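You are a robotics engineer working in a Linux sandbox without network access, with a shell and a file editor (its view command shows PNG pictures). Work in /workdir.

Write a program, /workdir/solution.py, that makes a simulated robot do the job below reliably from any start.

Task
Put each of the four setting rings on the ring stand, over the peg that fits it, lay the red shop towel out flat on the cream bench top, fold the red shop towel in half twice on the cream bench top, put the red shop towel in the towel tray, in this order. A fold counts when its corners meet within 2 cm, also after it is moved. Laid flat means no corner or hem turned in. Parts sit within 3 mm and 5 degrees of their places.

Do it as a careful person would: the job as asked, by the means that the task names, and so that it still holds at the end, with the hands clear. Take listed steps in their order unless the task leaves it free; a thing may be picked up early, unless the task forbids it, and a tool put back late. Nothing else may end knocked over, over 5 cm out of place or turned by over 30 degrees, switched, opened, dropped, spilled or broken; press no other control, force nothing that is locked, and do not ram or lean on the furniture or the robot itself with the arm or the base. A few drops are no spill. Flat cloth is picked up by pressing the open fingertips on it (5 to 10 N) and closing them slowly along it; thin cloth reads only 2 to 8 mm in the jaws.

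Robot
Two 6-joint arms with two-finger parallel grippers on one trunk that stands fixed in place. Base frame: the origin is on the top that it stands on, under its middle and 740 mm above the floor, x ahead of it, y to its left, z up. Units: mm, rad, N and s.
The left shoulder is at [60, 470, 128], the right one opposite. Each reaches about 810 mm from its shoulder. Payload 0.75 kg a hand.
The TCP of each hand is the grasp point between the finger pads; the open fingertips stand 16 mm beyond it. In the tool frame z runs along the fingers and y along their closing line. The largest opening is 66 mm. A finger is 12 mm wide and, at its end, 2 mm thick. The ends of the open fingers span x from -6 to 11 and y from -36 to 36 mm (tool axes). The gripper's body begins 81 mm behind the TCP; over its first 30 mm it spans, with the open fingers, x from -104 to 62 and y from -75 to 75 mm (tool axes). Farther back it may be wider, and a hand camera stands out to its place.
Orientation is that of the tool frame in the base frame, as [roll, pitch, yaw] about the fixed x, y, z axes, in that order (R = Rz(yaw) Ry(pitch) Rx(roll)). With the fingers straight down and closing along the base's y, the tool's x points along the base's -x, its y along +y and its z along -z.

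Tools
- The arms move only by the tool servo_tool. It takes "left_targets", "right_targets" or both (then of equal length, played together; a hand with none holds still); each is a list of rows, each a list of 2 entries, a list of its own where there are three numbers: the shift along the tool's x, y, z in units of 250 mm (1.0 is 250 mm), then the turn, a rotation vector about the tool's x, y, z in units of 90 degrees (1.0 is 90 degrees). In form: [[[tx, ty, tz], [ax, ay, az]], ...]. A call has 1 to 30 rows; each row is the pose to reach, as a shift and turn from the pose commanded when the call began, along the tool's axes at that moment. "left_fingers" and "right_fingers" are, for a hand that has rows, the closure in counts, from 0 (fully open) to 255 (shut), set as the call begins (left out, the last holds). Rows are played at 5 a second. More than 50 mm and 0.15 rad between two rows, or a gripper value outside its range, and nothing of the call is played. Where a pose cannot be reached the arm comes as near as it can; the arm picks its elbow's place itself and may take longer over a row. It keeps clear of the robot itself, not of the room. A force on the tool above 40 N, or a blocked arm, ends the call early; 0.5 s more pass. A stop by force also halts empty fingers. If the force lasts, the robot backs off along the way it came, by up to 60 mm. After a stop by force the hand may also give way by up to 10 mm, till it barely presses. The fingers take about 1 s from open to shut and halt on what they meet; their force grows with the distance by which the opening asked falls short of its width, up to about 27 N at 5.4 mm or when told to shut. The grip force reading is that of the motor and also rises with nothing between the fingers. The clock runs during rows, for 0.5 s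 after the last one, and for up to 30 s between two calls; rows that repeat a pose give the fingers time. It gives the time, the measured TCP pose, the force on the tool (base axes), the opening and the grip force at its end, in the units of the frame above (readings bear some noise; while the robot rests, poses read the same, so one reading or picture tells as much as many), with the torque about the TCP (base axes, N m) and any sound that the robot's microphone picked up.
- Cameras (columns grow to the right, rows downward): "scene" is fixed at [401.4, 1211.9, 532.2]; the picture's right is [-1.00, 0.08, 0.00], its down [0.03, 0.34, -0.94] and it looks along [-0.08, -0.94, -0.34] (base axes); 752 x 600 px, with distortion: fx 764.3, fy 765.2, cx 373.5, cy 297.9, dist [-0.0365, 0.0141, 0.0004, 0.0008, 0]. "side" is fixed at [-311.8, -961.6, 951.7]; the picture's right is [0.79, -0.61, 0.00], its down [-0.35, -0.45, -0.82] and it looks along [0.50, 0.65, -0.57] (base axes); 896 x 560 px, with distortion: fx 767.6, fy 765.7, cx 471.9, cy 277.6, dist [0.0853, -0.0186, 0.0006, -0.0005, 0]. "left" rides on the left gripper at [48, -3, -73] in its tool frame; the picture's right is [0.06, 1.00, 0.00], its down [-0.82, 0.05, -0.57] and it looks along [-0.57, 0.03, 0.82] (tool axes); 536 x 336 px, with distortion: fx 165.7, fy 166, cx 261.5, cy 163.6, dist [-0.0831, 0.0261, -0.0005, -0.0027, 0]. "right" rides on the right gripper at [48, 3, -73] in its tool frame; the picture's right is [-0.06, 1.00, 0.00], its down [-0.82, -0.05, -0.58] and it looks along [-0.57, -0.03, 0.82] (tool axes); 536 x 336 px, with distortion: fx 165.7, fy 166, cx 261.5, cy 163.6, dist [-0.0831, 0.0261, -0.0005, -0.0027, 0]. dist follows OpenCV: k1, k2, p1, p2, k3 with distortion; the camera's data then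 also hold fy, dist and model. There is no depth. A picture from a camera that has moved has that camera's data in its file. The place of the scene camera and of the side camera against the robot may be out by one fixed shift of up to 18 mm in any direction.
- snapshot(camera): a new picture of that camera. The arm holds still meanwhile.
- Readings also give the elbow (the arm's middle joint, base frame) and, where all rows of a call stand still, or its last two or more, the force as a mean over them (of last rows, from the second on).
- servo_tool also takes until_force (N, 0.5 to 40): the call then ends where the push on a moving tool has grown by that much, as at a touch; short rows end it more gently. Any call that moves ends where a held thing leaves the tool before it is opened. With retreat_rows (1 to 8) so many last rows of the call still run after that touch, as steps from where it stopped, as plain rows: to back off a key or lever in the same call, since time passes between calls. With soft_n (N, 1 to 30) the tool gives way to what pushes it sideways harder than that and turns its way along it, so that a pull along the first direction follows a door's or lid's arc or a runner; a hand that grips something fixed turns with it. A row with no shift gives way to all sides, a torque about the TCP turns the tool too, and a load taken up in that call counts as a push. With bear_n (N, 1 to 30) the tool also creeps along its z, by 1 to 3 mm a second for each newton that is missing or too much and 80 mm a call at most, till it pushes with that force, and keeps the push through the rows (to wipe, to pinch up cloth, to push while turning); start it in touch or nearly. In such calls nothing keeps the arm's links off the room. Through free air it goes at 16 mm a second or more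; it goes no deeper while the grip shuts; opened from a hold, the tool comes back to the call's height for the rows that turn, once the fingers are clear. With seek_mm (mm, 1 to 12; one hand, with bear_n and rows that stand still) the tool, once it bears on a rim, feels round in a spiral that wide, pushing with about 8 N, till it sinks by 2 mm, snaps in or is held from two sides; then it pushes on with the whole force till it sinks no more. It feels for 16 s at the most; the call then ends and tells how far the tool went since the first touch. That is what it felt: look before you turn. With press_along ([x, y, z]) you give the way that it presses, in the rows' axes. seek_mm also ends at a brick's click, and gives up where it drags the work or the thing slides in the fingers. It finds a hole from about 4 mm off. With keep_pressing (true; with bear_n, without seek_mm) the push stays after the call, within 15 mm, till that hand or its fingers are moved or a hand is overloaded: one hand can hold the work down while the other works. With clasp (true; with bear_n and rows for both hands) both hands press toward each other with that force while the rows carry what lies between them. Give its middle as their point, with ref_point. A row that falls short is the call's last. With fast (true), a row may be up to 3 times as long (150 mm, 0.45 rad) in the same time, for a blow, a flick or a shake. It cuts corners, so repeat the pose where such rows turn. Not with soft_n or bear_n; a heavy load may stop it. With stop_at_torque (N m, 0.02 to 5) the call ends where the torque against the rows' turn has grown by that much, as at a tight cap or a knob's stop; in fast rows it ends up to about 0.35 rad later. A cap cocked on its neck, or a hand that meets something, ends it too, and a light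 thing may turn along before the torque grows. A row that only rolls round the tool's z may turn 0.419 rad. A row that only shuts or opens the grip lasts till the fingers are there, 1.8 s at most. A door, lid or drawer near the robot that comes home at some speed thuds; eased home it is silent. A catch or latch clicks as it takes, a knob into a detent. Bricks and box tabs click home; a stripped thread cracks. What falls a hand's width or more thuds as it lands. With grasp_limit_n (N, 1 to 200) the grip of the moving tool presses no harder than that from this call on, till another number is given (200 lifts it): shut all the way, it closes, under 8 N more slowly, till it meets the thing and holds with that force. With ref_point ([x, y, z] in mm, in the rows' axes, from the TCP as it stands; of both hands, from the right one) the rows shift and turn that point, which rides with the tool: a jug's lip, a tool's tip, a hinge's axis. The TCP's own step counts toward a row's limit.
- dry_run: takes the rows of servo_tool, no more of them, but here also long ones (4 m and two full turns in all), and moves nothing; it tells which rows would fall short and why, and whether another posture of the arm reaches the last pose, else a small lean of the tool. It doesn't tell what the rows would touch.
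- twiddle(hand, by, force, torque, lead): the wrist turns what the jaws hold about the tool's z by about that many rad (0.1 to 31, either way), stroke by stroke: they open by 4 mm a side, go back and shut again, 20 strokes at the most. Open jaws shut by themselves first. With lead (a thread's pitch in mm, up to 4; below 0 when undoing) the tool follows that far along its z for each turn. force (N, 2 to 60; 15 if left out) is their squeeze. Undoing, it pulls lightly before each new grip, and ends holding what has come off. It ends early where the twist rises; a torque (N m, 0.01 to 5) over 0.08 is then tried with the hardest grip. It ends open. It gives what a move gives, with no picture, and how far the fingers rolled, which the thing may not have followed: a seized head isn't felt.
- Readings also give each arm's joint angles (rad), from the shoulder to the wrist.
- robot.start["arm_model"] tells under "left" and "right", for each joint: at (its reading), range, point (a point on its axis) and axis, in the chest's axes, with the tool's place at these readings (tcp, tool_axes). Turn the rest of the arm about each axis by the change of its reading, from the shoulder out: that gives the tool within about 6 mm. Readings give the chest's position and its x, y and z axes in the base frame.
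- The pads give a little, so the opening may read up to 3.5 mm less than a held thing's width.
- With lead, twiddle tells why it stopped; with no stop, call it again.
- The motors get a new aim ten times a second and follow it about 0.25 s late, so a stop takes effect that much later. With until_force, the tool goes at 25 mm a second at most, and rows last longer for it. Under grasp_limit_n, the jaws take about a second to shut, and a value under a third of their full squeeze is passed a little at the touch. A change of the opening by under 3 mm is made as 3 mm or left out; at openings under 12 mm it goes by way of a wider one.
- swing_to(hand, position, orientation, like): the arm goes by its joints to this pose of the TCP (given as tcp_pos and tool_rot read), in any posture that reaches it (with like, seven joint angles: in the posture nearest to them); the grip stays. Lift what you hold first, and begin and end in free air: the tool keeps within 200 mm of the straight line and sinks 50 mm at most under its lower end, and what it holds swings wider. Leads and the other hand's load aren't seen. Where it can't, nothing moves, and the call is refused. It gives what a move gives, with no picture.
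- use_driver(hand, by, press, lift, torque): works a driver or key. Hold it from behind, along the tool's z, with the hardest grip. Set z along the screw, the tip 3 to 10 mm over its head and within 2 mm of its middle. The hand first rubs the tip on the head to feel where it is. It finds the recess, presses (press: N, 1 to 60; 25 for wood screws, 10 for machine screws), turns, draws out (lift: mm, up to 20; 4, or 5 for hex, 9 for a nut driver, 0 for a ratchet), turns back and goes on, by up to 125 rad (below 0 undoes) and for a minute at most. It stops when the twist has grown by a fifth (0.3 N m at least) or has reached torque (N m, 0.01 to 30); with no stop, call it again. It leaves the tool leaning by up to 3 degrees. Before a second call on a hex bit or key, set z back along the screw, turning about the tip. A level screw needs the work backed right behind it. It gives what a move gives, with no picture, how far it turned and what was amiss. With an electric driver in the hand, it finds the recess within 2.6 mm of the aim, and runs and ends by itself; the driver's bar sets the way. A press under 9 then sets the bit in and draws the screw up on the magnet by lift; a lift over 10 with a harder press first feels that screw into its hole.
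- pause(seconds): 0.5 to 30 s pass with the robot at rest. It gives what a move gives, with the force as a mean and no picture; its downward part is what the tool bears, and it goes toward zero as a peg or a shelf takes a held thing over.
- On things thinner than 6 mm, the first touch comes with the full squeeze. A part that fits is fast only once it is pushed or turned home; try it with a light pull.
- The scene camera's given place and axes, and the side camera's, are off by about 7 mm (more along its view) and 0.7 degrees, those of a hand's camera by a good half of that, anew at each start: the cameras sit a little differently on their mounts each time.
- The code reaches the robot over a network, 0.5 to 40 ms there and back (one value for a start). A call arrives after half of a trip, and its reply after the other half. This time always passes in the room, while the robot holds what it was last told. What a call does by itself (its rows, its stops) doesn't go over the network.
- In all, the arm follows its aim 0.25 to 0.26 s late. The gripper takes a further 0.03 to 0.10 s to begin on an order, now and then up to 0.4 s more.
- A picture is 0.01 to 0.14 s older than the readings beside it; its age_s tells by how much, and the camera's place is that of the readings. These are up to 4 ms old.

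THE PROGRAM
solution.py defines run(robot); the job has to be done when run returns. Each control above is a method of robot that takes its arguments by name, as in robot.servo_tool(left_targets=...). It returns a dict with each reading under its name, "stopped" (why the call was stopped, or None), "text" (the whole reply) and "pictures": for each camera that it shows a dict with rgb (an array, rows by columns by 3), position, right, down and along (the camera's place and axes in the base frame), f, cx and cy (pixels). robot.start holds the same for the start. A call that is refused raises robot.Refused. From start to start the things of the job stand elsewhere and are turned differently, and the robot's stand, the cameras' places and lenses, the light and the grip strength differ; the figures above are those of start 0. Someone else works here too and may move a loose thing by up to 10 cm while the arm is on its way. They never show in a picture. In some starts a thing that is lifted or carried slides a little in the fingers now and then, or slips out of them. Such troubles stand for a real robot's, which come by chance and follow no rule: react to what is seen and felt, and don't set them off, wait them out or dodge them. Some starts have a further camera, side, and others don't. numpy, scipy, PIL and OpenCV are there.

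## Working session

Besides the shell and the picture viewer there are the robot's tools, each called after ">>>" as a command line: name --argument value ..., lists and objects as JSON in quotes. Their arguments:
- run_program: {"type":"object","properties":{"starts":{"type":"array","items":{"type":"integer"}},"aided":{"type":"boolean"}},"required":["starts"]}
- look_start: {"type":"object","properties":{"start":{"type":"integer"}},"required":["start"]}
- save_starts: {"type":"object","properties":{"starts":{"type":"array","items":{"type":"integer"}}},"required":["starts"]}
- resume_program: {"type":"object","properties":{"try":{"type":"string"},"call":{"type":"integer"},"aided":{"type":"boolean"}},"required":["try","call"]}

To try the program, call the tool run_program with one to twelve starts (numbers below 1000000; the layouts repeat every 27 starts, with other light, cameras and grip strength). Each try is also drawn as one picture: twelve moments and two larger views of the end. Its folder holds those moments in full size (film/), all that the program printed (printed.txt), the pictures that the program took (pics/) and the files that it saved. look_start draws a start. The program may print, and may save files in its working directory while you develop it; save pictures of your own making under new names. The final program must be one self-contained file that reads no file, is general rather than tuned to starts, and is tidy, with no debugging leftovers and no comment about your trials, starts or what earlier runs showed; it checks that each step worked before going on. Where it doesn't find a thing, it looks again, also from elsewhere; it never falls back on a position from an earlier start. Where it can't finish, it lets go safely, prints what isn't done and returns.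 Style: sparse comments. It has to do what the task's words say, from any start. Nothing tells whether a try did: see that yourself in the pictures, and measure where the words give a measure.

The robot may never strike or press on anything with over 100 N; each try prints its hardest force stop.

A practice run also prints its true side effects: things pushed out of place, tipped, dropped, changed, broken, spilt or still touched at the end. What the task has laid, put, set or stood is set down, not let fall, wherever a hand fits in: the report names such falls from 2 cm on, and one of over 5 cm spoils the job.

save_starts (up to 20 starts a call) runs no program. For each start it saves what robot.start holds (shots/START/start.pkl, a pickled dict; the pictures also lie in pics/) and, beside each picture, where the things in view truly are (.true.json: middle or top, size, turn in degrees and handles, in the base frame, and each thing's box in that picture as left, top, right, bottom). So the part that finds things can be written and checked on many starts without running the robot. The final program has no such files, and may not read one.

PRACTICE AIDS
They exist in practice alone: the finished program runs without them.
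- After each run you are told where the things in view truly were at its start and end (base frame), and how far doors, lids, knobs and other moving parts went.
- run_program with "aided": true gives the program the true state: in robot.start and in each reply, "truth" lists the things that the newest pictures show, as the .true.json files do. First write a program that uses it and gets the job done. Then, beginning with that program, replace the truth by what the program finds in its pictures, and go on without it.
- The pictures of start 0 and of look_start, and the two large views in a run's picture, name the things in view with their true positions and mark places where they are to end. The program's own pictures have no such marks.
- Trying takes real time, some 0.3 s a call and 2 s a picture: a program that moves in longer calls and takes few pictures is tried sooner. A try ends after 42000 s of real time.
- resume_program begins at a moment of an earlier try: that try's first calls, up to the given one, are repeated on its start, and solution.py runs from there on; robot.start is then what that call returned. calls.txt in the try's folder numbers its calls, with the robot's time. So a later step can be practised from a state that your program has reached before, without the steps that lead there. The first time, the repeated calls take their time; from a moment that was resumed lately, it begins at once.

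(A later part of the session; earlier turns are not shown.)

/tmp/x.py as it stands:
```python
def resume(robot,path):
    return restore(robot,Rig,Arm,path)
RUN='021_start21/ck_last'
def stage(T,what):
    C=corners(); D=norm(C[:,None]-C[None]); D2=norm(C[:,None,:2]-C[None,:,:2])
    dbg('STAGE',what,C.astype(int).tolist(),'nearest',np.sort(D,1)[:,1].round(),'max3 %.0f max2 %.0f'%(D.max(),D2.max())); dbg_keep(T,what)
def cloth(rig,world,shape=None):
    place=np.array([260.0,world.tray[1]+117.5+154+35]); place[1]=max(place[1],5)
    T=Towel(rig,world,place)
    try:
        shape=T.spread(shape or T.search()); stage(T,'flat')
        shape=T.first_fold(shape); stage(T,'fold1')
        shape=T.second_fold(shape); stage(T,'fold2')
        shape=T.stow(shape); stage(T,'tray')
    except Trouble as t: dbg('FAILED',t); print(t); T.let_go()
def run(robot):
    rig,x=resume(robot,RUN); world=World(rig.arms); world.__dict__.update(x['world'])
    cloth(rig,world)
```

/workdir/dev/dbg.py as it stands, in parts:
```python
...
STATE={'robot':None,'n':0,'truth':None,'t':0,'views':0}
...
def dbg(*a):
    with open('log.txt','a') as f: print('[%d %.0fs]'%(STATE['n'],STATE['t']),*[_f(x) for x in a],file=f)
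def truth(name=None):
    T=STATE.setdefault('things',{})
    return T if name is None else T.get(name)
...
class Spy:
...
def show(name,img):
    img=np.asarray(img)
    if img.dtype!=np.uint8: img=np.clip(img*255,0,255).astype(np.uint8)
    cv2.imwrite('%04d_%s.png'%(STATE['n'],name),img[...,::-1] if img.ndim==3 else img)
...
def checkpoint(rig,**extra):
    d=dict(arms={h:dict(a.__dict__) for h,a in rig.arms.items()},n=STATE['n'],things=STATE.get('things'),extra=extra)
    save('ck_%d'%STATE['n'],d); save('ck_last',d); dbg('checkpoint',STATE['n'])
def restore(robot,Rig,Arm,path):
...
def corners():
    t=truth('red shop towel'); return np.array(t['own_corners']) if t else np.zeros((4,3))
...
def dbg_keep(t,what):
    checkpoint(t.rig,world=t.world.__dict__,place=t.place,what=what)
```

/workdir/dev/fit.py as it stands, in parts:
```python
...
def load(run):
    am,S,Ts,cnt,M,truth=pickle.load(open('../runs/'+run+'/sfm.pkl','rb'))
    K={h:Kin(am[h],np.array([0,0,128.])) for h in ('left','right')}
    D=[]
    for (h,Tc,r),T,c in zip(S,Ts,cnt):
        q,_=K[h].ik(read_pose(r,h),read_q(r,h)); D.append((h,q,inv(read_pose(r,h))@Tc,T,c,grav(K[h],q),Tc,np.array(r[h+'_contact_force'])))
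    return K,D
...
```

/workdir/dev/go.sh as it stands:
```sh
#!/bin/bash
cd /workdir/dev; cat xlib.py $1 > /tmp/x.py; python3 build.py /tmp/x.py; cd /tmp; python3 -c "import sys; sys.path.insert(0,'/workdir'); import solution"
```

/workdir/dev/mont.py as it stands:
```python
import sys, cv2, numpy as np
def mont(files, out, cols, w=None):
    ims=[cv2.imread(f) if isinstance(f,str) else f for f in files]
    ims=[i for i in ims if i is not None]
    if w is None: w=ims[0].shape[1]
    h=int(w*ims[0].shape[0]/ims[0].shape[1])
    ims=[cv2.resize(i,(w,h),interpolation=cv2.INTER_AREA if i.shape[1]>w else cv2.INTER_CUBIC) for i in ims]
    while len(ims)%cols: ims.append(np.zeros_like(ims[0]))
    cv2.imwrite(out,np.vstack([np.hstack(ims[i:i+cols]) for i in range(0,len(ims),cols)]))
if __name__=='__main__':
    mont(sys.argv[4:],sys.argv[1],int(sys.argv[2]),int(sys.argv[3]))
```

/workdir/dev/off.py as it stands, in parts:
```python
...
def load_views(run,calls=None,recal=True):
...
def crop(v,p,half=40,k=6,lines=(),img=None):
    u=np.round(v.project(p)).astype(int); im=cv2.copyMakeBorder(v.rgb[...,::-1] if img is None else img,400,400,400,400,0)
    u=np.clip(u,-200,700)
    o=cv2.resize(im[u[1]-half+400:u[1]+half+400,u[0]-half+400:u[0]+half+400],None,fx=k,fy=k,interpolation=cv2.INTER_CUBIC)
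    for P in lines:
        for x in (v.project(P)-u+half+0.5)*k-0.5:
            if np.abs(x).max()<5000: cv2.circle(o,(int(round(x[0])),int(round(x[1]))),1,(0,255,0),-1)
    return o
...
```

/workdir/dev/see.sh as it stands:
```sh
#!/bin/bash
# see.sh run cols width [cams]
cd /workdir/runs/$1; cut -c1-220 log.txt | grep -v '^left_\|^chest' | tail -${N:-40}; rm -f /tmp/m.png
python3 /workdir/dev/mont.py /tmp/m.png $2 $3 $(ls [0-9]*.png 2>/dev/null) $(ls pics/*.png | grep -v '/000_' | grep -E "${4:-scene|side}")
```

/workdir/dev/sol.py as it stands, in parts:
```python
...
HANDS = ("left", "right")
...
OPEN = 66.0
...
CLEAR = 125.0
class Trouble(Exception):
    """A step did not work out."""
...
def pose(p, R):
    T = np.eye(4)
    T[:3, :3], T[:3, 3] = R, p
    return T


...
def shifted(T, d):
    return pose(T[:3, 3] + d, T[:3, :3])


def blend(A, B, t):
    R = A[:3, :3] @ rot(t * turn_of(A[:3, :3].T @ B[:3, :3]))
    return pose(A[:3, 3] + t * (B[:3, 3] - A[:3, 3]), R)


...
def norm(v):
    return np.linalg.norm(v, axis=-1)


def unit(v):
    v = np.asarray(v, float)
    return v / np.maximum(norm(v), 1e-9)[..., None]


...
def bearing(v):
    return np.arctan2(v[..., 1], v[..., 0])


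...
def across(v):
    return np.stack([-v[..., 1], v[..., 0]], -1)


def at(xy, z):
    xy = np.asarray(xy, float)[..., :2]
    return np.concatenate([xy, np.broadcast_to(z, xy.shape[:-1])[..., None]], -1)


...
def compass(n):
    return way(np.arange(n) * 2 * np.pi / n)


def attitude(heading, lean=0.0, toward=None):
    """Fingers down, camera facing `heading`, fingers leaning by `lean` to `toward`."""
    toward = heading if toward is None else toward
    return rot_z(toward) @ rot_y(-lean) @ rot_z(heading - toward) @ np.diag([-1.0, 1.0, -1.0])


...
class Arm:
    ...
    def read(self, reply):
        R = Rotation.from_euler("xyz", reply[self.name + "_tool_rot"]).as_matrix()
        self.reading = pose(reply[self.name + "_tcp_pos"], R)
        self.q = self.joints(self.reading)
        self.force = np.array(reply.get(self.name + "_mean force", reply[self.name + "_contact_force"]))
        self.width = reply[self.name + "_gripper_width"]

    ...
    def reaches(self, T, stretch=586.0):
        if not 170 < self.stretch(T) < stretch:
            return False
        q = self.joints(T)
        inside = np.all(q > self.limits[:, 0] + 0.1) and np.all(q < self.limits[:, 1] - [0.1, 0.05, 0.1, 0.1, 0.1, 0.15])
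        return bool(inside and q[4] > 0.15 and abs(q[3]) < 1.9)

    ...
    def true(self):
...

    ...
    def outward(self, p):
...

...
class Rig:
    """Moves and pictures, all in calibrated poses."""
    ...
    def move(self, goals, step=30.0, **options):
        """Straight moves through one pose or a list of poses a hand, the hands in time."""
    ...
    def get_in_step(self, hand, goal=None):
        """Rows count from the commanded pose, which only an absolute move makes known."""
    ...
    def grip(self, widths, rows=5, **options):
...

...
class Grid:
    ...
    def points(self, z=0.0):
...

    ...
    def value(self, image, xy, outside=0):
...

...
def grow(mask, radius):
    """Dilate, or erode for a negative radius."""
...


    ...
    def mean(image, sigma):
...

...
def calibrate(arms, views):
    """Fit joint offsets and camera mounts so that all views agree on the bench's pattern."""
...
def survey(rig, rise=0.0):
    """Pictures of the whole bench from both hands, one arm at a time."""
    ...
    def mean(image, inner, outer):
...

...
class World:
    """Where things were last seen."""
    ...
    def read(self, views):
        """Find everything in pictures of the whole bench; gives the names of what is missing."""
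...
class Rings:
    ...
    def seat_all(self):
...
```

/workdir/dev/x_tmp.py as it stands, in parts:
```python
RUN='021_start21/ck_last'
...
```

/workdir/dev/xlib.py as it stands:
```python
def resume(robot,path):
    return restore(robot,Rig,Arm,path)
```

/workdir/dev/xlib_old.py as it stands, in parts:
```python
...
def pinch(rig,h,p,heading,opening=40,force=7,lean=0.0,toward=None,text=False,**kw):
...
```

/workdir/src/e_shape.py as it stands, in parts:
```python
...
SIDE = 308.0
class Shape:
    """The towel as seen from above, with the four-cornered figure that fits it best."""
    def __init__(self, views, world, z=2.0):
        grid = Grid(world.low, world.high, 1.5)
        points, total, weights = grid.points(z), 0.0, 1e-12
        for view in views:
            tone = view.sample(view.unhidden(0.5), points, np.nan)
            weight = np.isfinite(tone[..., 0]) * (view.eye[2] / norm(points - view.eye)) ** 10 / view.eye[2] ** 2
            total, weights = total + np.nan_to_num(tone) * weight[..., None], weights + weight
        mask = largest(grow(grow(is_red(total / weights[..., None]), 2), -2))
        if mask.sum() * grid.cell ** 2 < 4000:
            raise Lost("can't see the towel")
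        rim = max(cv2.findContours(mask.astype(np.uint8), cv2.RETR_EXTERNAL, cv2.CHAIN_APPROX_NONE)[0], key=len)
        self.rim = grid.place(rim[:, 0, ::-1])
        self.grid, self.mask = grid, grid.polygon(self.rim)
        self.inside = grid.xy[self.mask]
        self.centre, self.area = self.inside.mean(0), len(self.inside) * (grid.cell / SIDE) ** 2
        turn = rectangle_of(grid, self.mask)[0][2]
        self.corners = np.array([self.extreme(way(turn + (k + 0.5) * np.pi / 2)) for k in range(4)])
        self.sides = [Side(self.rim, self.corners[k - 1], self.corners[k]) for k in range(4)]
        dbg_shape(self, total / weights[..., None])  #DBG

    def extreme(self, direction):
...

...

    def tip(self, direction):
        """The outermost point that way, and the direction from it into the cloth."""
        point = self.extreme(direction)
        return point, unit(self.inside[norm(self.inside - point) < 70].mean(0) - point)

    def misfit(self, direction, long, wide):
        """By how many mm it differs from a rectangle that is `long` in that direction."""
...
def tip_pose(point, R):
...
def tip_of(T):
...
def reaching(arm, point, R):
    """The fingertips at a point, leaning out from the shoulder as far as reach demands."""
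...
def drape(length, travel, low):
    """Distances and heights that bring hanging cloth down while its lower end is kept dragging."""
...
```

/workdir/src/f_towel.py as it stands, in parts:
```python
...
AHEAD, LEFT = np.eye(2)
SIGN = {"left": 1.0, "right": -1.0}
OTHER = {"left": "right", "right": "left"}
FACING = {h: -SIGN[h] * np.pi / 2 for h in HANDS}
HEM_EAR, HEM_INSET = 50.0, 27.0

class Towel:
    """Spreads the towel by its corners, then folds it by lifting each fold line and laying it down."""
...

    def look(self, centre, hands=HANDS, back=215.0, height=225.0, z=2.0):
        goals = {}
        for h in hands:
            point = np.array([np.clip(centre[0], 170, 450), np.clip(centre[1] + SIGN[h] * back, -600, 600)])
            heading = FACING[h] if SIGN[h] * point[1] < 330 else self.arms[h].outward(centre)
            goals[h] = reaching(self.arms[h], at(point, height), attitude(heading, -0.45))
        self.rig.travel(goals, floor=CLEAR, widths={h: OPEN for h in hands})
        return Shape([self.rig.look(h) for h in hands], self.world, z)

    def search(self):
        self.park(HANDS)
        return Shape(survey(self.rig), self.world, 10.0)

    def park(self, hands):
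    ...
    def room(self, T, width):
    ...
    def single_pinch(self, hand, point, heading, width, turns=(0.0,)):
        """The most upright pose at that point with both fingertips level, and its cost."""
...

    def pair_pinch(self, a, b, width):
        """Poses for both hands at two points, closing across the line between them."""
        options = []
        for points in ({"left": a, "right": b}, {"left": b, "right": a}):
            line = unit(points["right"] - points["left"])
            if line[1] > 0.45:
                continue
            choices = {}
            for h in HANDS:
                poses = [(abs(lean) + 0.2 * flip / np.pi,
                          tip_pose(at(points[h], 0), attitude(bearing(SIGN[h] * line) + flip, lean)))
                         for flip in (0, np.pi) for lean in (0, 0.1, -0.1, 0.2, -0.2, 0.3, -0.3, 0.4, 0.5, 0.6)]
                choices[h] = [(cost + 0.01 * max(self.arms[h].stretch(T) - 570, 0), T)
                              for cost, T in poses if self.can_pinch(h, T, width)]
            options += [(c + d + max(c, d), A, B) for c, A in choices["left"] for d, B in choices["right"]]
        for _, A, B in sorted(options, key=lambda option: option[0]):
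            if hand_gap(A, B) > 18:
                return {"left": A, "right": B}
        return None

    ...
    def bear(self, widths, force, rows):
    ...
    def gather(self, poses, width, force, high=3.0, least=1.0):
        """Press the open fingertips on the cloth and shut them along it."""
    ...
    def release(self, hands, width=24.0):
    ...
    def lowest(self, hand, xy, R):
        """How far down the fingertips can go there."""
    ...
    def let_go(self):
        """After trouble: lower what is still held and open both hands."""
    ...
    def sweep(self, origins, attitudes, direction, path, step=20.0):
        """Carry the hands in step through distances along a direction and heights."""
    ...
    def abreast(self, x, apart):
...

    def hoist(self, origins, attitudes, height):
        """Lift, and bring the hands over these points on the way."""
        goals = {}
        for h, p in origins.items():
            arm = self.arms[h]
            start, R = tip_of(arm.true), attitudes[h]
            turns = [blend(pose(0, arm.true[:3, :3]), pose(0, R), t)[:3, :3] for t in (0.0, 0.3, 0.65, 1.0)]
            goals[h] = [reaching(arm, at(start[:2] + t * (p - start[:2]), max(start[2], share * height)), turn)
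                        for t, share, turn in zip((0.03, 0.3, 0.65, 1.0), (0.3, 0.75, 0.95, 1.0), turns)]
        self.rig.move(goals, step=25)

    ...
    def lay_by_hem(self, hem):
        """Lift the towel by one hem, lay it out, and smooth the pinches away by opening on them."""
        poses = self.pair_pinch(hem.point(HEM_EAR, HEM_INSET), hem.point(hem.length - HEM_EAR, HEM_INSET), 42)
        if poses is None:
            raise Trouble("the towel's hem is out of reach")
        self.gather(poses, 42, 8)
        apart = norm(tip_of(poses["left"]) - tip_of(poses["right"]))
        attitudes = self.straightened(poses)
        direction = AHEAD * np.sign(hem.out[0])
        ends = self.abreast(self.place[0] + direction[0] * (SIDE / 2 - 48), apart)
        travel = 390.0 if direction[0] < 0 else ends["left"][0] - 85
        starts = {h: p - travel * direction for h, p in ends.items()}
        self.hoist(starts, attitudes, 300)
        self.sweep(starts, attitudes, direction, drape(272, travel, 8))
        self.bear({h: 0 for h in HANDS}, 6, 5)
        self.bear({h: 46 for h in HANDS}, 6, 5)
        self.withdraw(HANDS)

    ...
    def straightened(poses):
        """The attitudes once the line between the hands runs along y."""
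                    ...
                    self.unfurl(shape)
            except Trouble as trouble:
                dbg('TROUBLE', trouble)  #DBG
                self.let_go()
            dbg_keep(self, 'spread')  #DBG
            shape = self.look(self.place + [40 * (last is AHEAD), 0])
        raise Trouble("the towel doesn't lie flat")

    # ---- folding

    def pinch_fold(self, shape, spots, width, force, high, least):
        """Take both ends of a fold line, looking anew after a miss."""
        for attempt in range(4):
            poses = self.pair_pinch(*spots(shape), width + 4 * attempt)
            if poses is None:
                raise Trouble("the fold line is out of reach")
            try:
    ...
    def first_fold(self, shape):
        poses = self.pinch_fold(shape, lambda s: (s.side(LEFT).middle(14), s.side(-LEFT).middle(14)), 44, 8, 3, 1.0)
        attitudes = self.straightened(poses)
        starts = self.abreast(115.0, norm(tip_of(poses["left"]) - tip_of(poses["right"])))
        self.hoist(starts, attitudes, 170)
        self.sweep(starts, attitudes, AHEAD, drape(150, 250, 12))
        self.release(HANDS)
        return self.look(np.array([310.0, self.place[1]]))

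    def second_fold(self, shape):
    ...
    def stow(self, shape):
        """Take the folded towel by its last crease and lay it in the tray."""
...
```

```bash
cd /workdir && python3 - <<'E'
import re
p='src/e_shape.py'; s=open(p).read()
s=s.replace('''    def tip(self, direction):
        """The outermost point that way, and the direction from it into the cloth."""
        point = self.extreme(direction)
        return point, unit(self.inside[norm(self.inside - point) < 70].mean(0) - point)
''','''    def beside(self, tip, turn, ear, width):
        """A spot just inside the outline, `ear` from a tip going one way round, and the way out there."""
        rim = np.roll(self.rim, -norm(self.rim - tip).argmin(), 0)[::turn]
        first, last = [np.argmax(norm(rim - tip) > ear + d * width / 2) for d in (-1, 1)]
        ends, out = rim[[first, last]], across(unit(rim[last] - rim[first]))
        spots = [(self.depth(ends - inset * d).min(), ends.mean(0) - inset * d, d)
                 for d in (out, -out) for inset in (6, 10, 14)]
        return max(spots, key=lambda spot: spot[0])
''')
open(p,'w').write(s)

p='src/f_towel.py'; s=open(p).read()
a=s.index('    def hoist(self'); b=s.index('    # ---- folding')
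new='''    def lift_route(self, hand, point, R, height):
        arm = self.arms[hand]
        start = tip_of(arm.true)
        return [reaching(arm, at(start[:2] + t * (point - start[:2]), max(start[2], share * height)),
                         blend(arm.true, pose(0, R), t)[:3, :3])
                for t, share in ((0.02, 0.25), (0.15, 0.55), (0.3, 0.75), (0.45, 0.87), (0.6, 0.94), (0.8, 0.98), (1, 1))]

    def hoist(self, starts, ends, headings, height):
        """Lift toward the starts, turning the hands as near to the headings as the way to the ends allows."""
        choices = {h: [] for h in starts}
        for h, turn, lean in itertools.product(starts, np.arange(-10, 11) * 0.3, (0.0, 0.3, 0.55)):
            R = attitude(headings[h] + turn, lean, FACING[h])
            route = self.lift_route(h, starts[h], R, height) + [reaching(self.arms[h], at(ends[h], 58), R)]
            if all(self.arms[h].reaches(T, 600) and self.room(T, 10) > 8 for T in route[1:]):
                choices[h].append((abs(turn) + lean, R, route))
        for choice in sorted(itertools.product(*choices.values()), key=lambda c: sum(hand[0] for hand in c)):
            costs, attitudes, routes = zip(*choice)
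            if len(routes) == 1 or min(map(hand_gap, *routes)) > 12:
                dbg('  hoist', np.array(costs))  #DBG
                self.rig.move({h: route[:-1] for h, route in zip(starts, routes)}, step=25)
                return dict(zip(starts, attitudes))
        raise Trouble("no room to lift the towel")

    def apart(self):
        return norm(tip_of(self.arms["left"].true) - tip_of(self.arms["right"].true))

    def headings(self, turn):
        return {h: bearing(-self.arms[h].true[:2, 0]) + turn for h in self.held}

    def abreast_headings(self):
        """The hands' headings once the line between them runs along y."""
        return self.headings(np.pi / 2 - bearing(tip_of(self.arms["left"].true) - tip_of(self.arms["right"].true)))

    def stretch(self):
        """Draw the hands apart until the towel is taut between them."""
        for h in HANDS * 2:
            before, arm = self.apart(), self.arms[h]
            self.rig.grip({h: 0}, rows=22, bear_n=2, press_along=(SIGN[h] * arm.true[1, :3]).tolist())
            dbg('  stretch', h, before, self.apart(), arm.force, [a.width for a in self.arms.values()])  #DBG
            if self.apart() - before < 55 or self.apart() > 400:
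                break
        for h, arm in self.arms.items():
            self.rig.get_in_step(h, None if arm.in_step else shifted(arm.true, at(-5 * SIGN[h] * LEFT, 0)))
        return self.apart()

    def smooth_off(self, hands):
        """Let go by opening on the bench, which flattens the pinch."""
        low = [h for h in hands if tip_of(self.arms[h].true)[2] < 25]
        for h in low:
            self.bear({h: 0}, 5, 5)
            self.bear({h: 46}, 5, 5)
        self.release(hands, 46)

    # ---- spreading

    def tip_grips(self, hand, shape, tip, attempt, toward=None):
        """Ways to pinch the hem beside a tip; after two misses, with one finger on the bench."""
        for turn, (extra, ear) in itertools.product((1, -1), enumerate((EAR, 70, 100))):
            width = 44 + 10 * (attempt % 2)
            depth, spot, out = shape.beside(tip, turn, ear + width / 2 - 22, width)
            if attempt < 2:
                cost, T = self.single_pinch(hand, spot, bearing(out), width, (0.0, 0.25, -0.25))
            else:
                cost, T = self.single_pinch(hand, spot + 6 * out, bearing(across(out)), width, (0.0, 0.4, -0.4))
            cost += 1.5 * extra + 0.2 * max(9 - depth, 0) + (0 if toward is None else 0.015 * norm(spot - toward))
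            if T is not None:
                yield cost, hand, T, width, out

    def take(self, grips):
        """Pinch in the best of these ways; gives the hand and the way out of the cloth there."""
        grips = list(grips)
        if not grips:
            raise Trouble("the towel is out of reach")
        _, hand, T, width, out = min(grips, key=lambda grip: grip[0])
        if not self.held:
            self.park([OTHER[hand]])
        self.gather({hand: T}, width, 8, high=6)
        return hand, out

    def take_outermost(self, shape, attempt):
        tips = [shape.extreme(direction) for direction in compass(12)]
        return self.take((cost - 0.04 * norm(tip - shape.centre), *grip)
                         for tip in tips for h in HANDS for cost, *grip in self.tip_grips(h, shape, tip, attempt))

    def lay_out(self, attitudes, ends, path):
        low = max(self.lowest(h, ends[h], attitudes[h]) for h in ends)
        self.sweep(ends, attitudes, AHEAD, path + [(-25, max(low, 40)), (0, low)], 25)

    def trail(self, hand, out):
        """Let the towel hang from one hand and draw it out along the bench, so that a corner comes last."""
        start, end = [{hand: self.abreast(x, 90.0)[hand]} for x in (NEAR, FAR)]
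        attitudes = self.hoist(start, end, self.headings(-bearing(out)), 430)
        dbg_snap('hang1')  #DBG
        self.lay_out(attitudes, end, [(-300, 340), (-190, 210), (-90, 95)])

    def lay_between(self):
        """Let the towel hang taut between the hands and draw it out away from the robot."""
        attitudes = self.hoist(self.abreast(NEAR, self.apart()), self.abreast(FAR, self.apart()), self.abreast_headings(), 320)
        apart = self.stretch()
        dbg_snap('hang2')  #DBG
        self.lay_out(attitudes, self.abreast(FAR, apart), [(-300, 275), (-180, 170), (-80, 85)])

    def unfurl(self, shape, attempt):
        """Change grips to the corner that trails until two neighbouring corners are held."""
        holder, out = self.take_outermost(shape, attempt)
        self.trail(holder, out)
        for turn in range(6):
            free = OTHER[holder]
            for attempt in range(4):
                shape = self.look(self.place + [40, 0], [free], 190)
                hem = shape.side(-AHEAD)
                if turn and shape.area > 0.6 and hem.length > 235 and hem.bow < 20 and hem.out[0] < -0.9:
                    return self.smooth_off([holder])
                try:
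                    self.take(self.tip_grips(free, shape, shape.extreme(-AHEAD), attempt, self.arms[holder].true[:2, 3]))
                    break
                except Missed:
                    if attempt == 3:
                        raise
            self.lay_between()
            self.smooth_off([holder])
            holder = free
        self.smooth_off([holder])

    def lay_by_hem(self, hem):
        """Lift the towel by one hem and lay it out."""
        poses = self.pair_pinch(hem.point(EAR, 14), hem.point(hem.length - EAR, 14), 44, along=True)
        if poses is None:
            raise Trouble("the towel's hem is out of reach")
        self.gather(poses, 44, 8)
        direction = AHEAD * np.sign(hem.out[0])
        end = self.place[0] + direction[0] * (SIDE / 2 - 14)
        travel = 370.0 if direction[0] < 0 else end - 85
        start = end - travel * direction[0]
        attitudes = self.hoist(self.abreast(start, self.apart()), self.abreast(end, self.apart()), self.abreast_headings(), 315)
        apart = self.stretch()
        dbg_snap('hang3')  #DBG
        self.sweep(self.abreast(start, apart), attitudes, direction, drape(290, travel, 10))
        self.smooth_off(HANDS)

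    def spread(self, shape):
        """Gives the towel's outline once it lies flat."""
        last, misses = AHEAD, 0
        for attempt in range(ROUNDS):
            dbg('spread', attempt, 'area', shape.area, 'misfit', shape.misfit(AHEAD, SIDE, SIDE))  #DBG
            if shape.misfit(AHEAD, SIDE, SIDE) < 12 + attempt and abs(shape.side(AHEAD).out[1]) < 0.35:
                return shape
            hems = [(side.length - 3 * side.bow - 25 * side.out @ last, k)
                    for k, side in enumerate(shape.sides) if abs(side.out[0]) > 0.6]
            score, k = max(hems, default=(0, 0))
            try:
                if shape.area > 0.6 and score > 200:
                    last = shape.sides[k].out
                    self.lay_by_hem(shape.sides[k])
                else:
                    last = AHEAD
                    self.unfurl(shape, misses)
                misses = 0
            except Trouble as trouble:
                dbg('TROUBLE', trouble)  #DBG
                misses += isinstance(trouble, Missed)
                self.let_go()
            dbg_keep(self, 'spread')  #DBG
            shape = self.look(self.place + [40 * (last is AHEAD), 0])
        raise Trouble("the towel doesn't lie flat")

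'''
s=s[:a]+new+s[b:]
s=s.replace("HEM_EAR, HEM_INSET = 50.0, 27.0","EAR = 48.0\nNEAR, FAR = 110.0, 480.0\nROUNDS = 4")
s=s.replace('''    def pair_pinch(self, a, b, width):
        """Poses for both hands at two points, closing across the line between them."""''','''    def pair_pinch(self, a, b, width, along=False):
        """Poses for both hands at two points, closing across the line between them or along it."""''')
s=s.replace('''                poses = [(abs(lean) + 0.2 * flip / np.pi,
                          tip_pose(at(points[h], 0), attitude(bearing(SIGN[h] * line) + flip, lean)))''','''                heading = bearing(across(line) if along else SIGN[h] * line)
                poses = [(abs(lean) + 0.2 * flip / np.pi, tip_pose(at(points[h], 0), attitude(heading + flip, lean)))''')
s=s.replace('''        attitudes = self.straightened(poses)
        starts = self.abreast(115.0, norm(tip_of(poses["left"]) - tip_of(poses["right"])))
        self.hoist(starts, attitudes, 170)
''','''        starts = self.abreast(115.0, self.apart())
        attitudes = self.hoist(starts, self.abreast(365.0, self.apart()), self.abreast_headings(), 170)
''').replace('''        poses = self.pinch_fold(shape, lambda s: (s.side(LEFT)''','''        self.pinch_fold(shape, lambda s: (s.side(LEFT)''')
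s=s.replace('''        self.hoist(starts, attitudes, 170)
        self.sweep(starts, attitudes, direction, drape(147''','''        self.rig.move({h: self.lift_route(h, starts[h], attitudes[h], 170) for h in HANDS}, step=25)
        self.sweep(starts, attitudes, direction, drape(147''')
open(p,'w').write(s)
E
cat >> dev/dbg.py <<'E'
def dbg_snap(what):
    r=STATE['robot'].snapshot(camera='scene'); p=r['pictures']['scene']
    show(what,np.ascontiguousarray(p['rgb'][30:430,176:576])); dbg('  '+what,corners().astype(int).tolist())
E
sed -i "s|dbg('checkpoint',STATE\['n'\])|dbg('checkpoint',STATE['n'],time.strftime('%H:%M:%S'))|" dev/dbg.py
cat > dev/x_t1.py <<'E'
def stage(T,what):
    C=corners(); D=norm(C[:,None]-C[None]); D2=norm(C[:,None,:2]-C[None,:,:2])
    dbg('STAGE',what,C.astype(int).tolist(),'nearest',np.sort(D,1)[:,1].round(),'max3 %.0f max2 %.0f'%(D.max(),D2.max())); dbg_keep(T,what)
def cloth(rig,world,shape=None):
    place=np.array([260.0,world.tray[1]+117.5+154+35]); place[1]=max(place[1],5)
    T=Towel(rig,world,place)
    try:
        shape=T.spread(shape or T.search()); stage(T,'flat')
        shape=T.first_fold(shape); stage(T,'fold1')
        shape=T.second_fold(shape); stage(T,'fold2')
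        shape=T.stow(shape); stage(T,'tray')
    except Trouble as t: dbg('FAILED',t); T.let_go()
def run(robot):
    if 'RUN' in globals():
        rig,x=resume(robot,RUN); world=World(rig.arms); world.__dict__.update(x['world'])
    else:
        robot=Spy(robot); rig=Rig(robot); dbg(time.strftime('%H:%M:%S'))
        views=survey(rig); dbg('cal',calibrate(rig.arms,views))
        world=World(rig.arms); dbg(world.read(views))
        Rings(rig,world).seat_all(); dbg('RINGS',world.seated)
        checkpoint(rig,world=world.__dict__)
    cloth(rig,world)
E
(echo "RUN='021_start21/ck_last'"; cat dev/x_t1.py) > dev/x_tmp.py; sed -i 's/^ROUNDS = 4/ROUNDS = 2/' src/f_towel.py; dev/go.sh x_tmp.py
```

```text
(no output)
```

>>> resume_program --try "021_start21" --call 224 --aided true

```text
start 21: the program ran to its end; ended at 575 s after 151 calls; force stops 0; side effects: none; picture: runs/035_start21/film.png
truly, at the start (base frame, mm): ring stand middle [521.0, 284.0, 21.0], turned -60.0 degrees; tiny setting ring middle [607.0, 20.0, 8.0], turned -121.0 degrees; small setting ring middle [561.0, -173.0, 8.0], turned 176.0 degrees; middle setting ring middle [539.0, -287.0, 8.0], turned 64.0 degrees; large setting ring middle [554.0, -81.0, 8.0], turned -105.0 degrees; red shop towel middle [285.0, 348.0, 17.0], its own corners [[265.0, 345.0, 1.0], [212.0, 300.0, 18.0], [229.0, 296.0, 18.0], [356.0, 419.0, 1.0]], 26% lying open; cream bench top top [335.0, 30.0, 0.0], turned -90.0 degrees; towel tray top [320.0, -320.0, 4.0], turned -90.0 degrees; towel tray middle [320.0, -320.0, 15.0], turned -90.0 degrees
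truly, at the end (base frame, mm): ring stand middle [521.0, 284.0, 21.0], turned -60.0 degrees; tiny setting ring middle [475.0, 363.0, 28.0], turned -15.0 degrees; small setting ring middle [501.0, 319.0, 28.0], turned -151.0 degrees; middle setting ring middle [530.0, 269.0, 28.0], turned 121.0 degrees; large setting ring middle [563.0, 211.0, 28.0], turned 66.0 degrees; red shop towel middle [403.0, 34.0, 3.0], its own corners [[479.0, 182.0, 4.0], [443.0, -97.0, 2.0], [259.0, -125.0, 1.0], [286.0, 168.0, 19.0]], 79% lying open; cream bench top top [335.0, 30.0, 0.0], turned -90.0 degrees; towel tray top [320.0, -320.0, 4.0], turned -90.0 degrees; towel tray middle [320.0, -320.0, 15.0], turned -90.0 degrees
```

```bash
cd /workdir; N=200 dev/see.sh 035_start21 6 300 XX 2>&1| grep -v creep
```

```text
[288 409s] shape area 0.26 len [78, 165, 137, 178] bow [2, 26, 28, 20] corners [[362, 429], [207, 372], [260, 245], [397, 359]] | true [[265, 345, 1], [212, 300, 18], [229, 296, 18], [356, 419, 1]] 0.26 57.00
[288 409s] spread 0 area 0.26 misfit 229.46
[295 420s]   pressed left at [373. 378.] err [ 4.1 -2.   0.8] closing -3.7 lean 0.00 F 9.51 w 44.20
[296 423s]   shut left at [373. 378.] err [ 2.9 -1.8  2.1] closing -2.9 lean 0.00 F 10.81 w 8.60
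[297 424s]   hoist [0.3]
[300 431s]   hang1 [[148, 43, 152], [57, 72, 114], [59, 52, 297], [116, 10, 334]]
[303 441s] shape area 0.34 len [100, 271, 86, 253] bow [3, 35, 26, 23] corners [[167, 65], [433, 11], [477, 85], [230, 143]] | true [[268, 32, 1], [168, 69, 1], [332, -11, 33], [413, 67, 1]] 0.31 63.00
[309 451s]   pressed right at [210.  46.] err [0.7 3.5 2.6] closing 1.8 lean 0.00 F 8.95 w 44.00
[310 454s]   shut right at [210.  46.] err [1.8 3.1 2.3] closing 0.7 lean 0.00 F 11.53 w 2.40
[311 454s]   hoist [0.3 0. ]
[313 466s]   stretch left 266.62 286.60 [ 0.86 -5.06  3.71] [2.4, 2.4]
[315 467s]   hang2 [[83, 2, 80], [124, -145, 288], [135, 69, 170], [125, 137, 237]]
[324 486s] shape area 0.54 len [241, 320, 101, 241] bow [32, 24, 5, 6] corners [[225, 0], [497, -169], [510, -69], [412, 152]] | true [[229, 2, 3], [488, -166, 1], [448, -7, 1], [408, 121, 1]] 0.59 32.00
[330 495s]   pressed left at [271. -20.] err [-0.7 -2.1  2. ] closing 0.8 lean 0.00 F 9.75 w 43.60
[331 501s]   shut left at [271. -20.] err [-1.  -2.3  1.8] closing 0.7 lean 0.00 F 9.50 w 3.10
[332 502s]   hoist [0.  0.3]
[334 513s]   stretch left 236.13 245.07 [ 0.97 -6.72  3.97] [2.9, 2.4]
[336 514s]   hang2 [[98, 132, 287], [104, -119, 282], [122, -144, 70], [121, 136, 66]]
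[345 529s] shape area 0.77 len [258, 295, 182, 290] bow [22, 13, 1, 22] corners [[260, 158], [244, -138], [427, -133], [517, 144]] | true [[468, 155, 3], [437, -113, 3], [250, -137, 1], [258, 146, 8]] 0.78 28.00
[349 536s] checkpoint 349 22:04:15
[354 542s] shape area 0.83 len [238, 301, 247, 321] bow [6, 21, 14, 6] corners [[276, 170], [246, -131], [494, -138], [514, 183]] | true [[477, 181, 8], [443, -105, 3], [251, -131, 1], [262, 152, 9]] 0.80 22.00
[354 542s] spread 1 area 0.83 misfit 69.60
[365 560s]   pressed left at [495. 136.] err [ 1.8 -1.2  1.5] closing -1.2 lean 0.00 F 9.54 w 43.80
[365 560s]   pressed right at [484. -89.] err [5.5 5.2 1.2] closing 5.4 lean 0.00 F 5.58 w 44.00
[366 562s]   shut left at [495. 136.] err [1.3 0.5 1.6] closing 0.6 lean 0.00 F 8.97 w 10.10
[366 562s]   shut right at [484. -89.] err [6.  3.7 0.9] closing 4.0 lean 0.00 F 7.28 w 0.00
[369 567s] TROUBLE the fingers didn't catch the towel
[369 567s] checkpoint 369 22:05:16
[375 574s] shape area 0.76 len [253, 286, 244, 292] bow [22, 6, 2, 46] corners [[262, 161], [254, -125], [498, -121], [516, 171]] | true [[479, 182, 4], [443, -97, 2], [259, -125, 1], [286, 168, 19]] 0.79 29.00
[375 574s] FAILED the towel doesn't lie flat
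```

View /tmp/m.png

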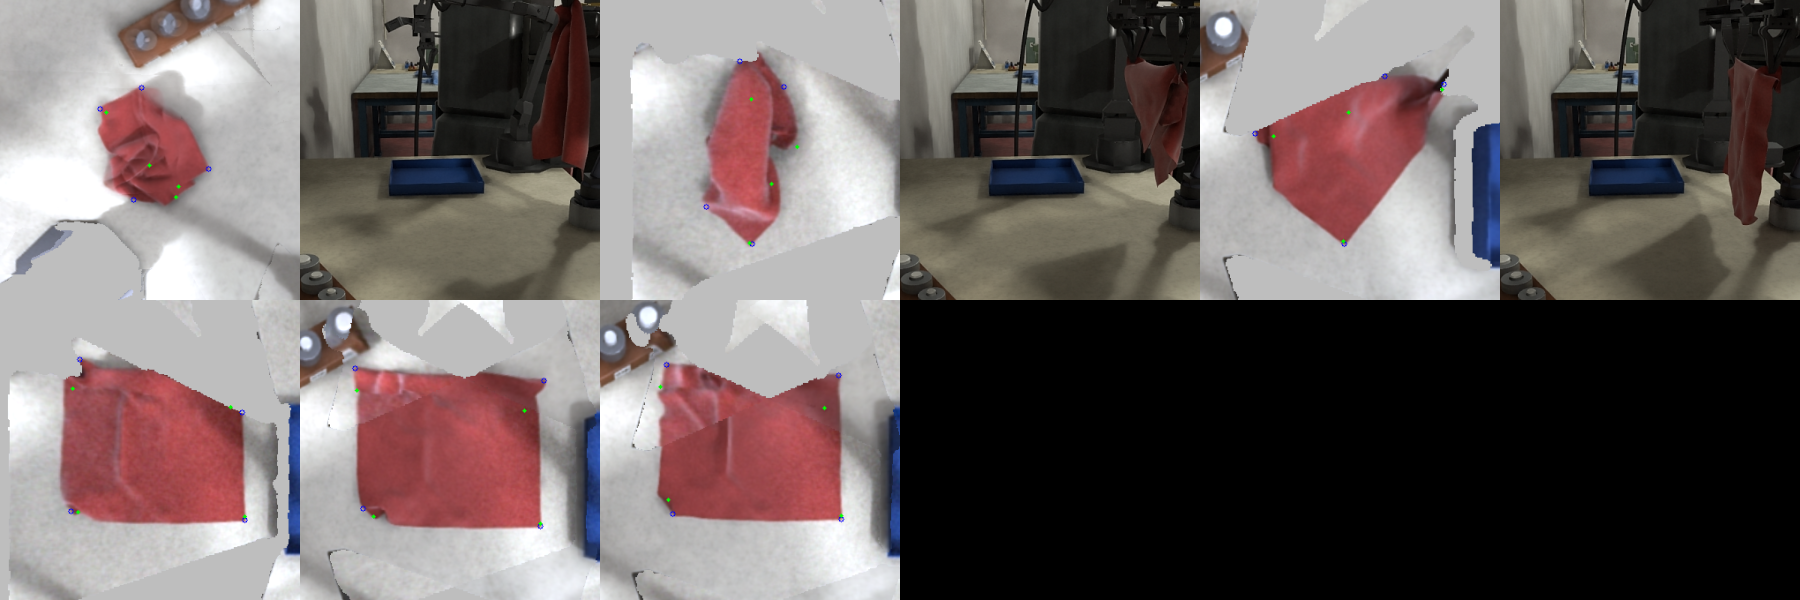

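```bash
cd /workdir && cat dev/off.py; python3 - <<'E'
import pickle,cv2,numpy as np,sys
sys.path.insert(0,'dev')
from mont import mont
f=open('runs/035_start21/views.pkl','rb'); V=[]
try:
    while 1: V.append(pickle.load(f))
except EOFError: pass
V=[v for v in V if v['call'] in (303,324,353,354,374,375)]
for v in V: print(v['call'],v['hand'],v['T'][:3,3].round(),v['T'][:3,2].round(2))
mont([cv2.imdecode(v['png'],1) for v in V],'/tmp/m.png',3,536)
E
```

```text
from sol import *
import json
from mont import mont
class FakeArm:
    def __init__(s,n): s.name=n
def load_views(run,calls=None,recal=True):
    run='/workdir/runs/'+run if not run.startswith('/') else run
    out=[]; f=open(run+'/views.pkl','rb'); arms=None
    if os.path.exists(run+'/calib.pkl') and recal:
        c=pickle.load(open(run+'/calib.pkl','rb')); arms={}
        for h,d in c['arms'].items(): a=Arm.__new__(Arm); a.__dict__.update(d); arms[h]=a
        qs={k:q for k,h,q in c['q']}
    import glob
    files={h:sorted([x for x in glob.glob(run+'/pics/*_%s.png'%h) if not os.path.basename(x).startswith('000_')],key=lambda x:int(os.path.basename(x).split('_')[0])) for h in HANDS}
    while True:
        try: d=pickle.load(f)
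        except EOFError: break
        name=files[d['hand']].pop(0) if files[d['hand']] else None
        if calls is not None and d['call'] not in calls: continue
        v=View.__new__(View); im=cv2.imdecode(d['png'],1) if 'png' in d else cv2.imread(name)
        if im is None: continue
        v.rgb=np.ascontiguousarray(im[...,::-1]); v.K=d['K']; v.dist=d['dist']; v.T=d['T']; v.tool=d['tool']; v.q=d['q']; v.width=d['width']; v.bench=None; v.call=d['call']; v.truth=d['truth']
        v.arm=arms[d['hand']] if arms else FakeArm(d['hand'])
        if arms and v.call in qs: v.q=qs[v.call]; v.place()
        out.append(v)
    return out
def crop(v,p,half=40,k=6,lines=(),img=None):
    u=np.round(v.project(p)).astype(int); im=cv2.copyMakeBorder(v.rgb[...,::-1] if img is None else img,400,400,400,400,0)
    u=np.clip(u,-200,700)
    o=cv2.resize(im[u[1]-half+400:u[1]+half+400,u[0]-half+400:u[0]+half+400],None,fx=k,fy=k,interpolation=cv2.INTER_CUBIC)
    for P in lines:
        for x in (v.project(P)-u+half+0.5)*k-0.5:
            if np.abs(x).max()<5000: cv2.circle(o,(int(round(x[0])),int(round(x[1]))),1,(0,255,0),-1)
    return o
def circ(c,r,z,n=24): return at(np.array(c)[:2]+r*way(np.arange(n)*2*np.pi/n),z)
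303 right [ 292. -189.  336.] [ 0.04  0.17 -0.99]
324 left [296. 200. 330.] [ 0.03 -0.15 -0.99]
353 left [296. 225. 330.] [ 0.03 -0.16 -0.99]
354 right [ 294. -214.  334.] [ 0.04  0.17 -0.99]
374 left [257. 226. 331.] [ 0.03 -0.16 -0.99]
375 right [ 254. -213.  334.] [ 0.03  0.16 -0.99]
```

View /tmp/m.png

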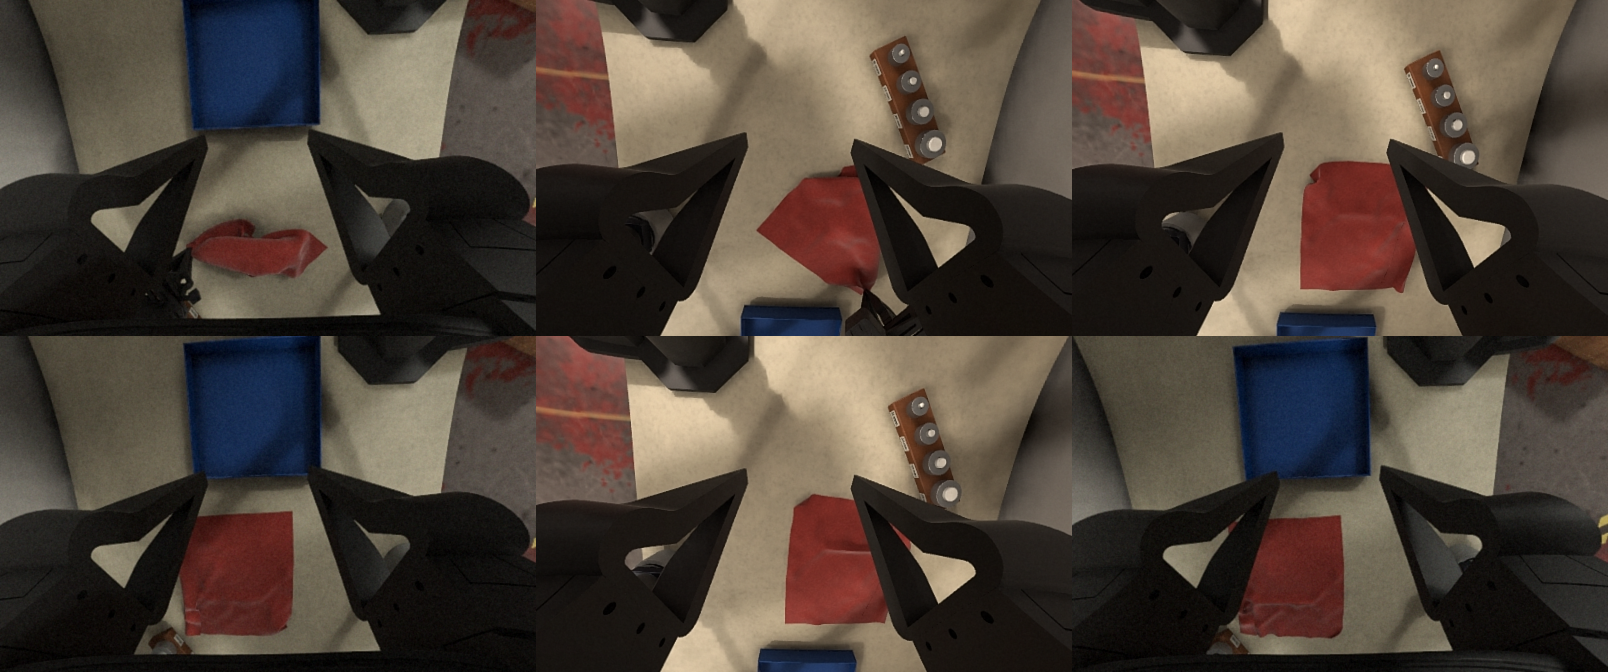

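```bash
cd /workdir/dev && python3 - <<'E'
from off import *
V=load_views('035_start21')
ims=[]
for v in V:
    if v.call in (303,324,345,353,354,374):
        C=np.array(v.truth['red shop towel']['own_corners'])
        ims.append(crop(v,C[3],25,6,[C[3:4]]))
v=min(V[:20],key=lambda v:norm(v.eye-[356,419,0]))
ims.insert(0,crop(v,np.array([356,419,1.]),50,3,[np.array([[356,419,1.],[373,378,0]])]))
mont(ims,'/tmp/m.png',7,260)
E
```

```text
(no output)
```

View /tmp/m.png

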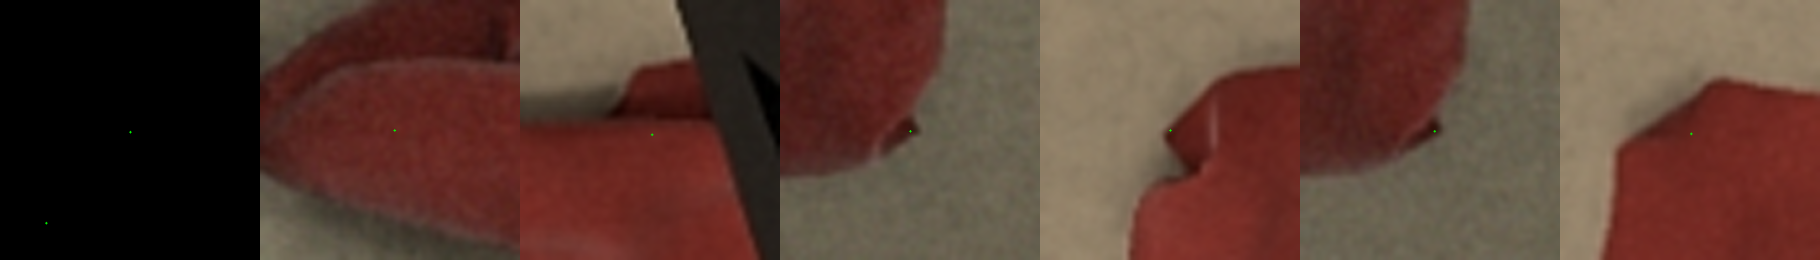

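```bash
cd /workdir && python3 - <<'E'
p='src/e_shape.py'; s=open(p).read()
s=s.replace('''        self.inside = grid.xy[self.mask]
''','''        self.hidden = self.rim[grid.value(grow(weights < 1e-11, 3), self.rim) > 0.5]
        self.inside = grid.xy[self.mask]
''')
open(p,'w').write(s)
p='src/f_towel.py'; s=open(p).read()
a=s.index('    def look(self'); b=s.index('    def search')
s=s[:a]+'''    def look(self, centre, hands=HANDS, back=215.0, height=225.0, z=2.0, within=np.inf):
        """The outline from beside and above; again from elsewhere if the fingers hide some of it."""
        views, x = [], centre[0]
        for _ in range(3):
            goals = {}
            for h in hands:
                point = np.array([np.clip(x, 150, 480), np.clip(centre[1] + SIGN[h] * back, -600, 600)])
                heading = FACING[h] if SIGN[h] * point[1] < 330 else self.arms[h].outward(centre)
                goals[h] = reaching(self.arms[h], at(point, height), attitude(heading, -0.45))
            self.rig.travel(goals, floor=CLEAR, widths={h: OPEN for h in hands})
            views += [self.rig.look(h) for h in hands]
            shape = Shape(views, self.world, z)
            hidden = shape.hidden[shape.hidden[:, 0] < within, 0]
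            if len(hidden) < 3:
                break
            x += 0.6 * (hidden[np.abs(hidden - x).argmax()] - x)
        return shape

'''+s[b:]
s=s.replace("NEAR, FAR = 110.0, 480.0","NEAR, FAR = 110.0, 520.0").replace('ROUNDS = 2','ROUNDS = 5')
s=s.replace('''    def lay_out(self, attitudes, ends, path):
        low = max(self.lowest(h, ends[h], attitudes[h]) for h in ends)
        self.sweep(ends, attitudes, AHEAD, path + [(-25, max(low, 40)), (0, low)], 25)
''','''    def lay_out(self, attitudes, ends, path):
        low = max(self.lowest(h, ends[h], attitudes[h]) for h in ends)
        self.sweep(ends, attitudes, AHEAD, path + [(-20, max(low, 40)), (0, low)], 25)
''')
s=s.replace("[(-300, 340), (-190, 210), (-90, 95)]","[(-330, 360), (-220, 215), (-100, 105)]")
s=s.replace("[(-300, 275), (-180, 170), (-80, 85)]","[(-380, 295), (-260, 220), (-120, 120)]")
s=s.replace("shape = self.look(self.place + [40, 0], [free], 190)","shape = self.look(self.place + [60, 0], [free], 190, within=FAR - 130)")
s=s.replace('''                    return self.smooth_off([holder])''','''                    return self.drop([holder])''').replace('''            self.smooth_off([holder])
            holder = free
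        self.smooth_off([holder])''','''            self.drop([holder])
            holder = free
        self.drop([holder])

    def drop(self, hands):
        self.smooth_off(hands) if VARIANT() % 2 else self.release(hands, 40)  #DBG''')
a=s.index('            hems = [(side.length'); b=s.index('                misses = 0\n')
s=s[:a]+'''            hems = [hem for hem in (shape.side(-last), shape.side(last)) if hem.length - 2 * hem.bow > 200]
            try:
                if shape.area > 0.6 and hems:
                    last = AHEAD * np.sign(hems[0].out[0])
                    self.lay_by_hem(hems[0])
                    centre = self.place
                else:
                    last, centre = AHEAD, np.array([FAR - 140, self.place[1]])
                    self.unfurl(shape, misses)
'''+s[b:]
s=s.replace("last, misses = AHEAD, 0","last, misses, centre = AHEAD, 0, self.place")
s=s.replace("shape = self.look(self.place + [40 * (last is AHEAD), 0])","shape = self.look(centre)")
open(p,'w').write(s)
E
cat >> dev/dbg.py <<'E'
def VARIANT():
    return int(os.getcwd().split('start')[-1])
E
cat > dev/batch.py <<'E'
"""batch.py RUN regex cols width : one row of pictures per start"""
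import sys,glob,re,cv2,numpy as np
run,pat,cols,w=sys.argv[1],sys.argv[2],int(sys.argv[3]),int(sys.argv[4]); sel=sys.argv[5:]
rows=[]
for d in sorted(glob.glob('/workdir/runs/%s_start*'%run),key=lambda d:int(d.split('start')[-1])):
    s=d.split('start')[-1]
    if sel and s not in sel: continue
    F=[f for f in sorted(glob.glob(d+'/[0-9]*.png')) if re.search(pat,f.split('/')[-1])]
    ims=[]
    for f in F:
        im=cv2.resize(cv2.imread(f),(w,w),interpolation=cv2.INTER_AREA); cv2.putText(im,s+':'+f.split('/')[-1][:4].lstrip('0'),(2,12),0,0.42,(0,0,0),3); cv2.putText(im,s+':'+f.split('/')[-1][:4].lstrip('0'),(2,12),0,0.42,(0,255,255),1); ims.append(im)
    while len(ims)%cols or not ims: ims.append(np.zeros((w,w,3),np.uint8))
    rows+=[np.hstack(ims[i:i+cols]) for i in range(0,len(ims),cols)]
cv2.imwrite('/tmp/m.png',np.vstack(rows)); print(len(rows),'rows')
E
dev/go.sh x_t1.py
```

```text
(no output)
```

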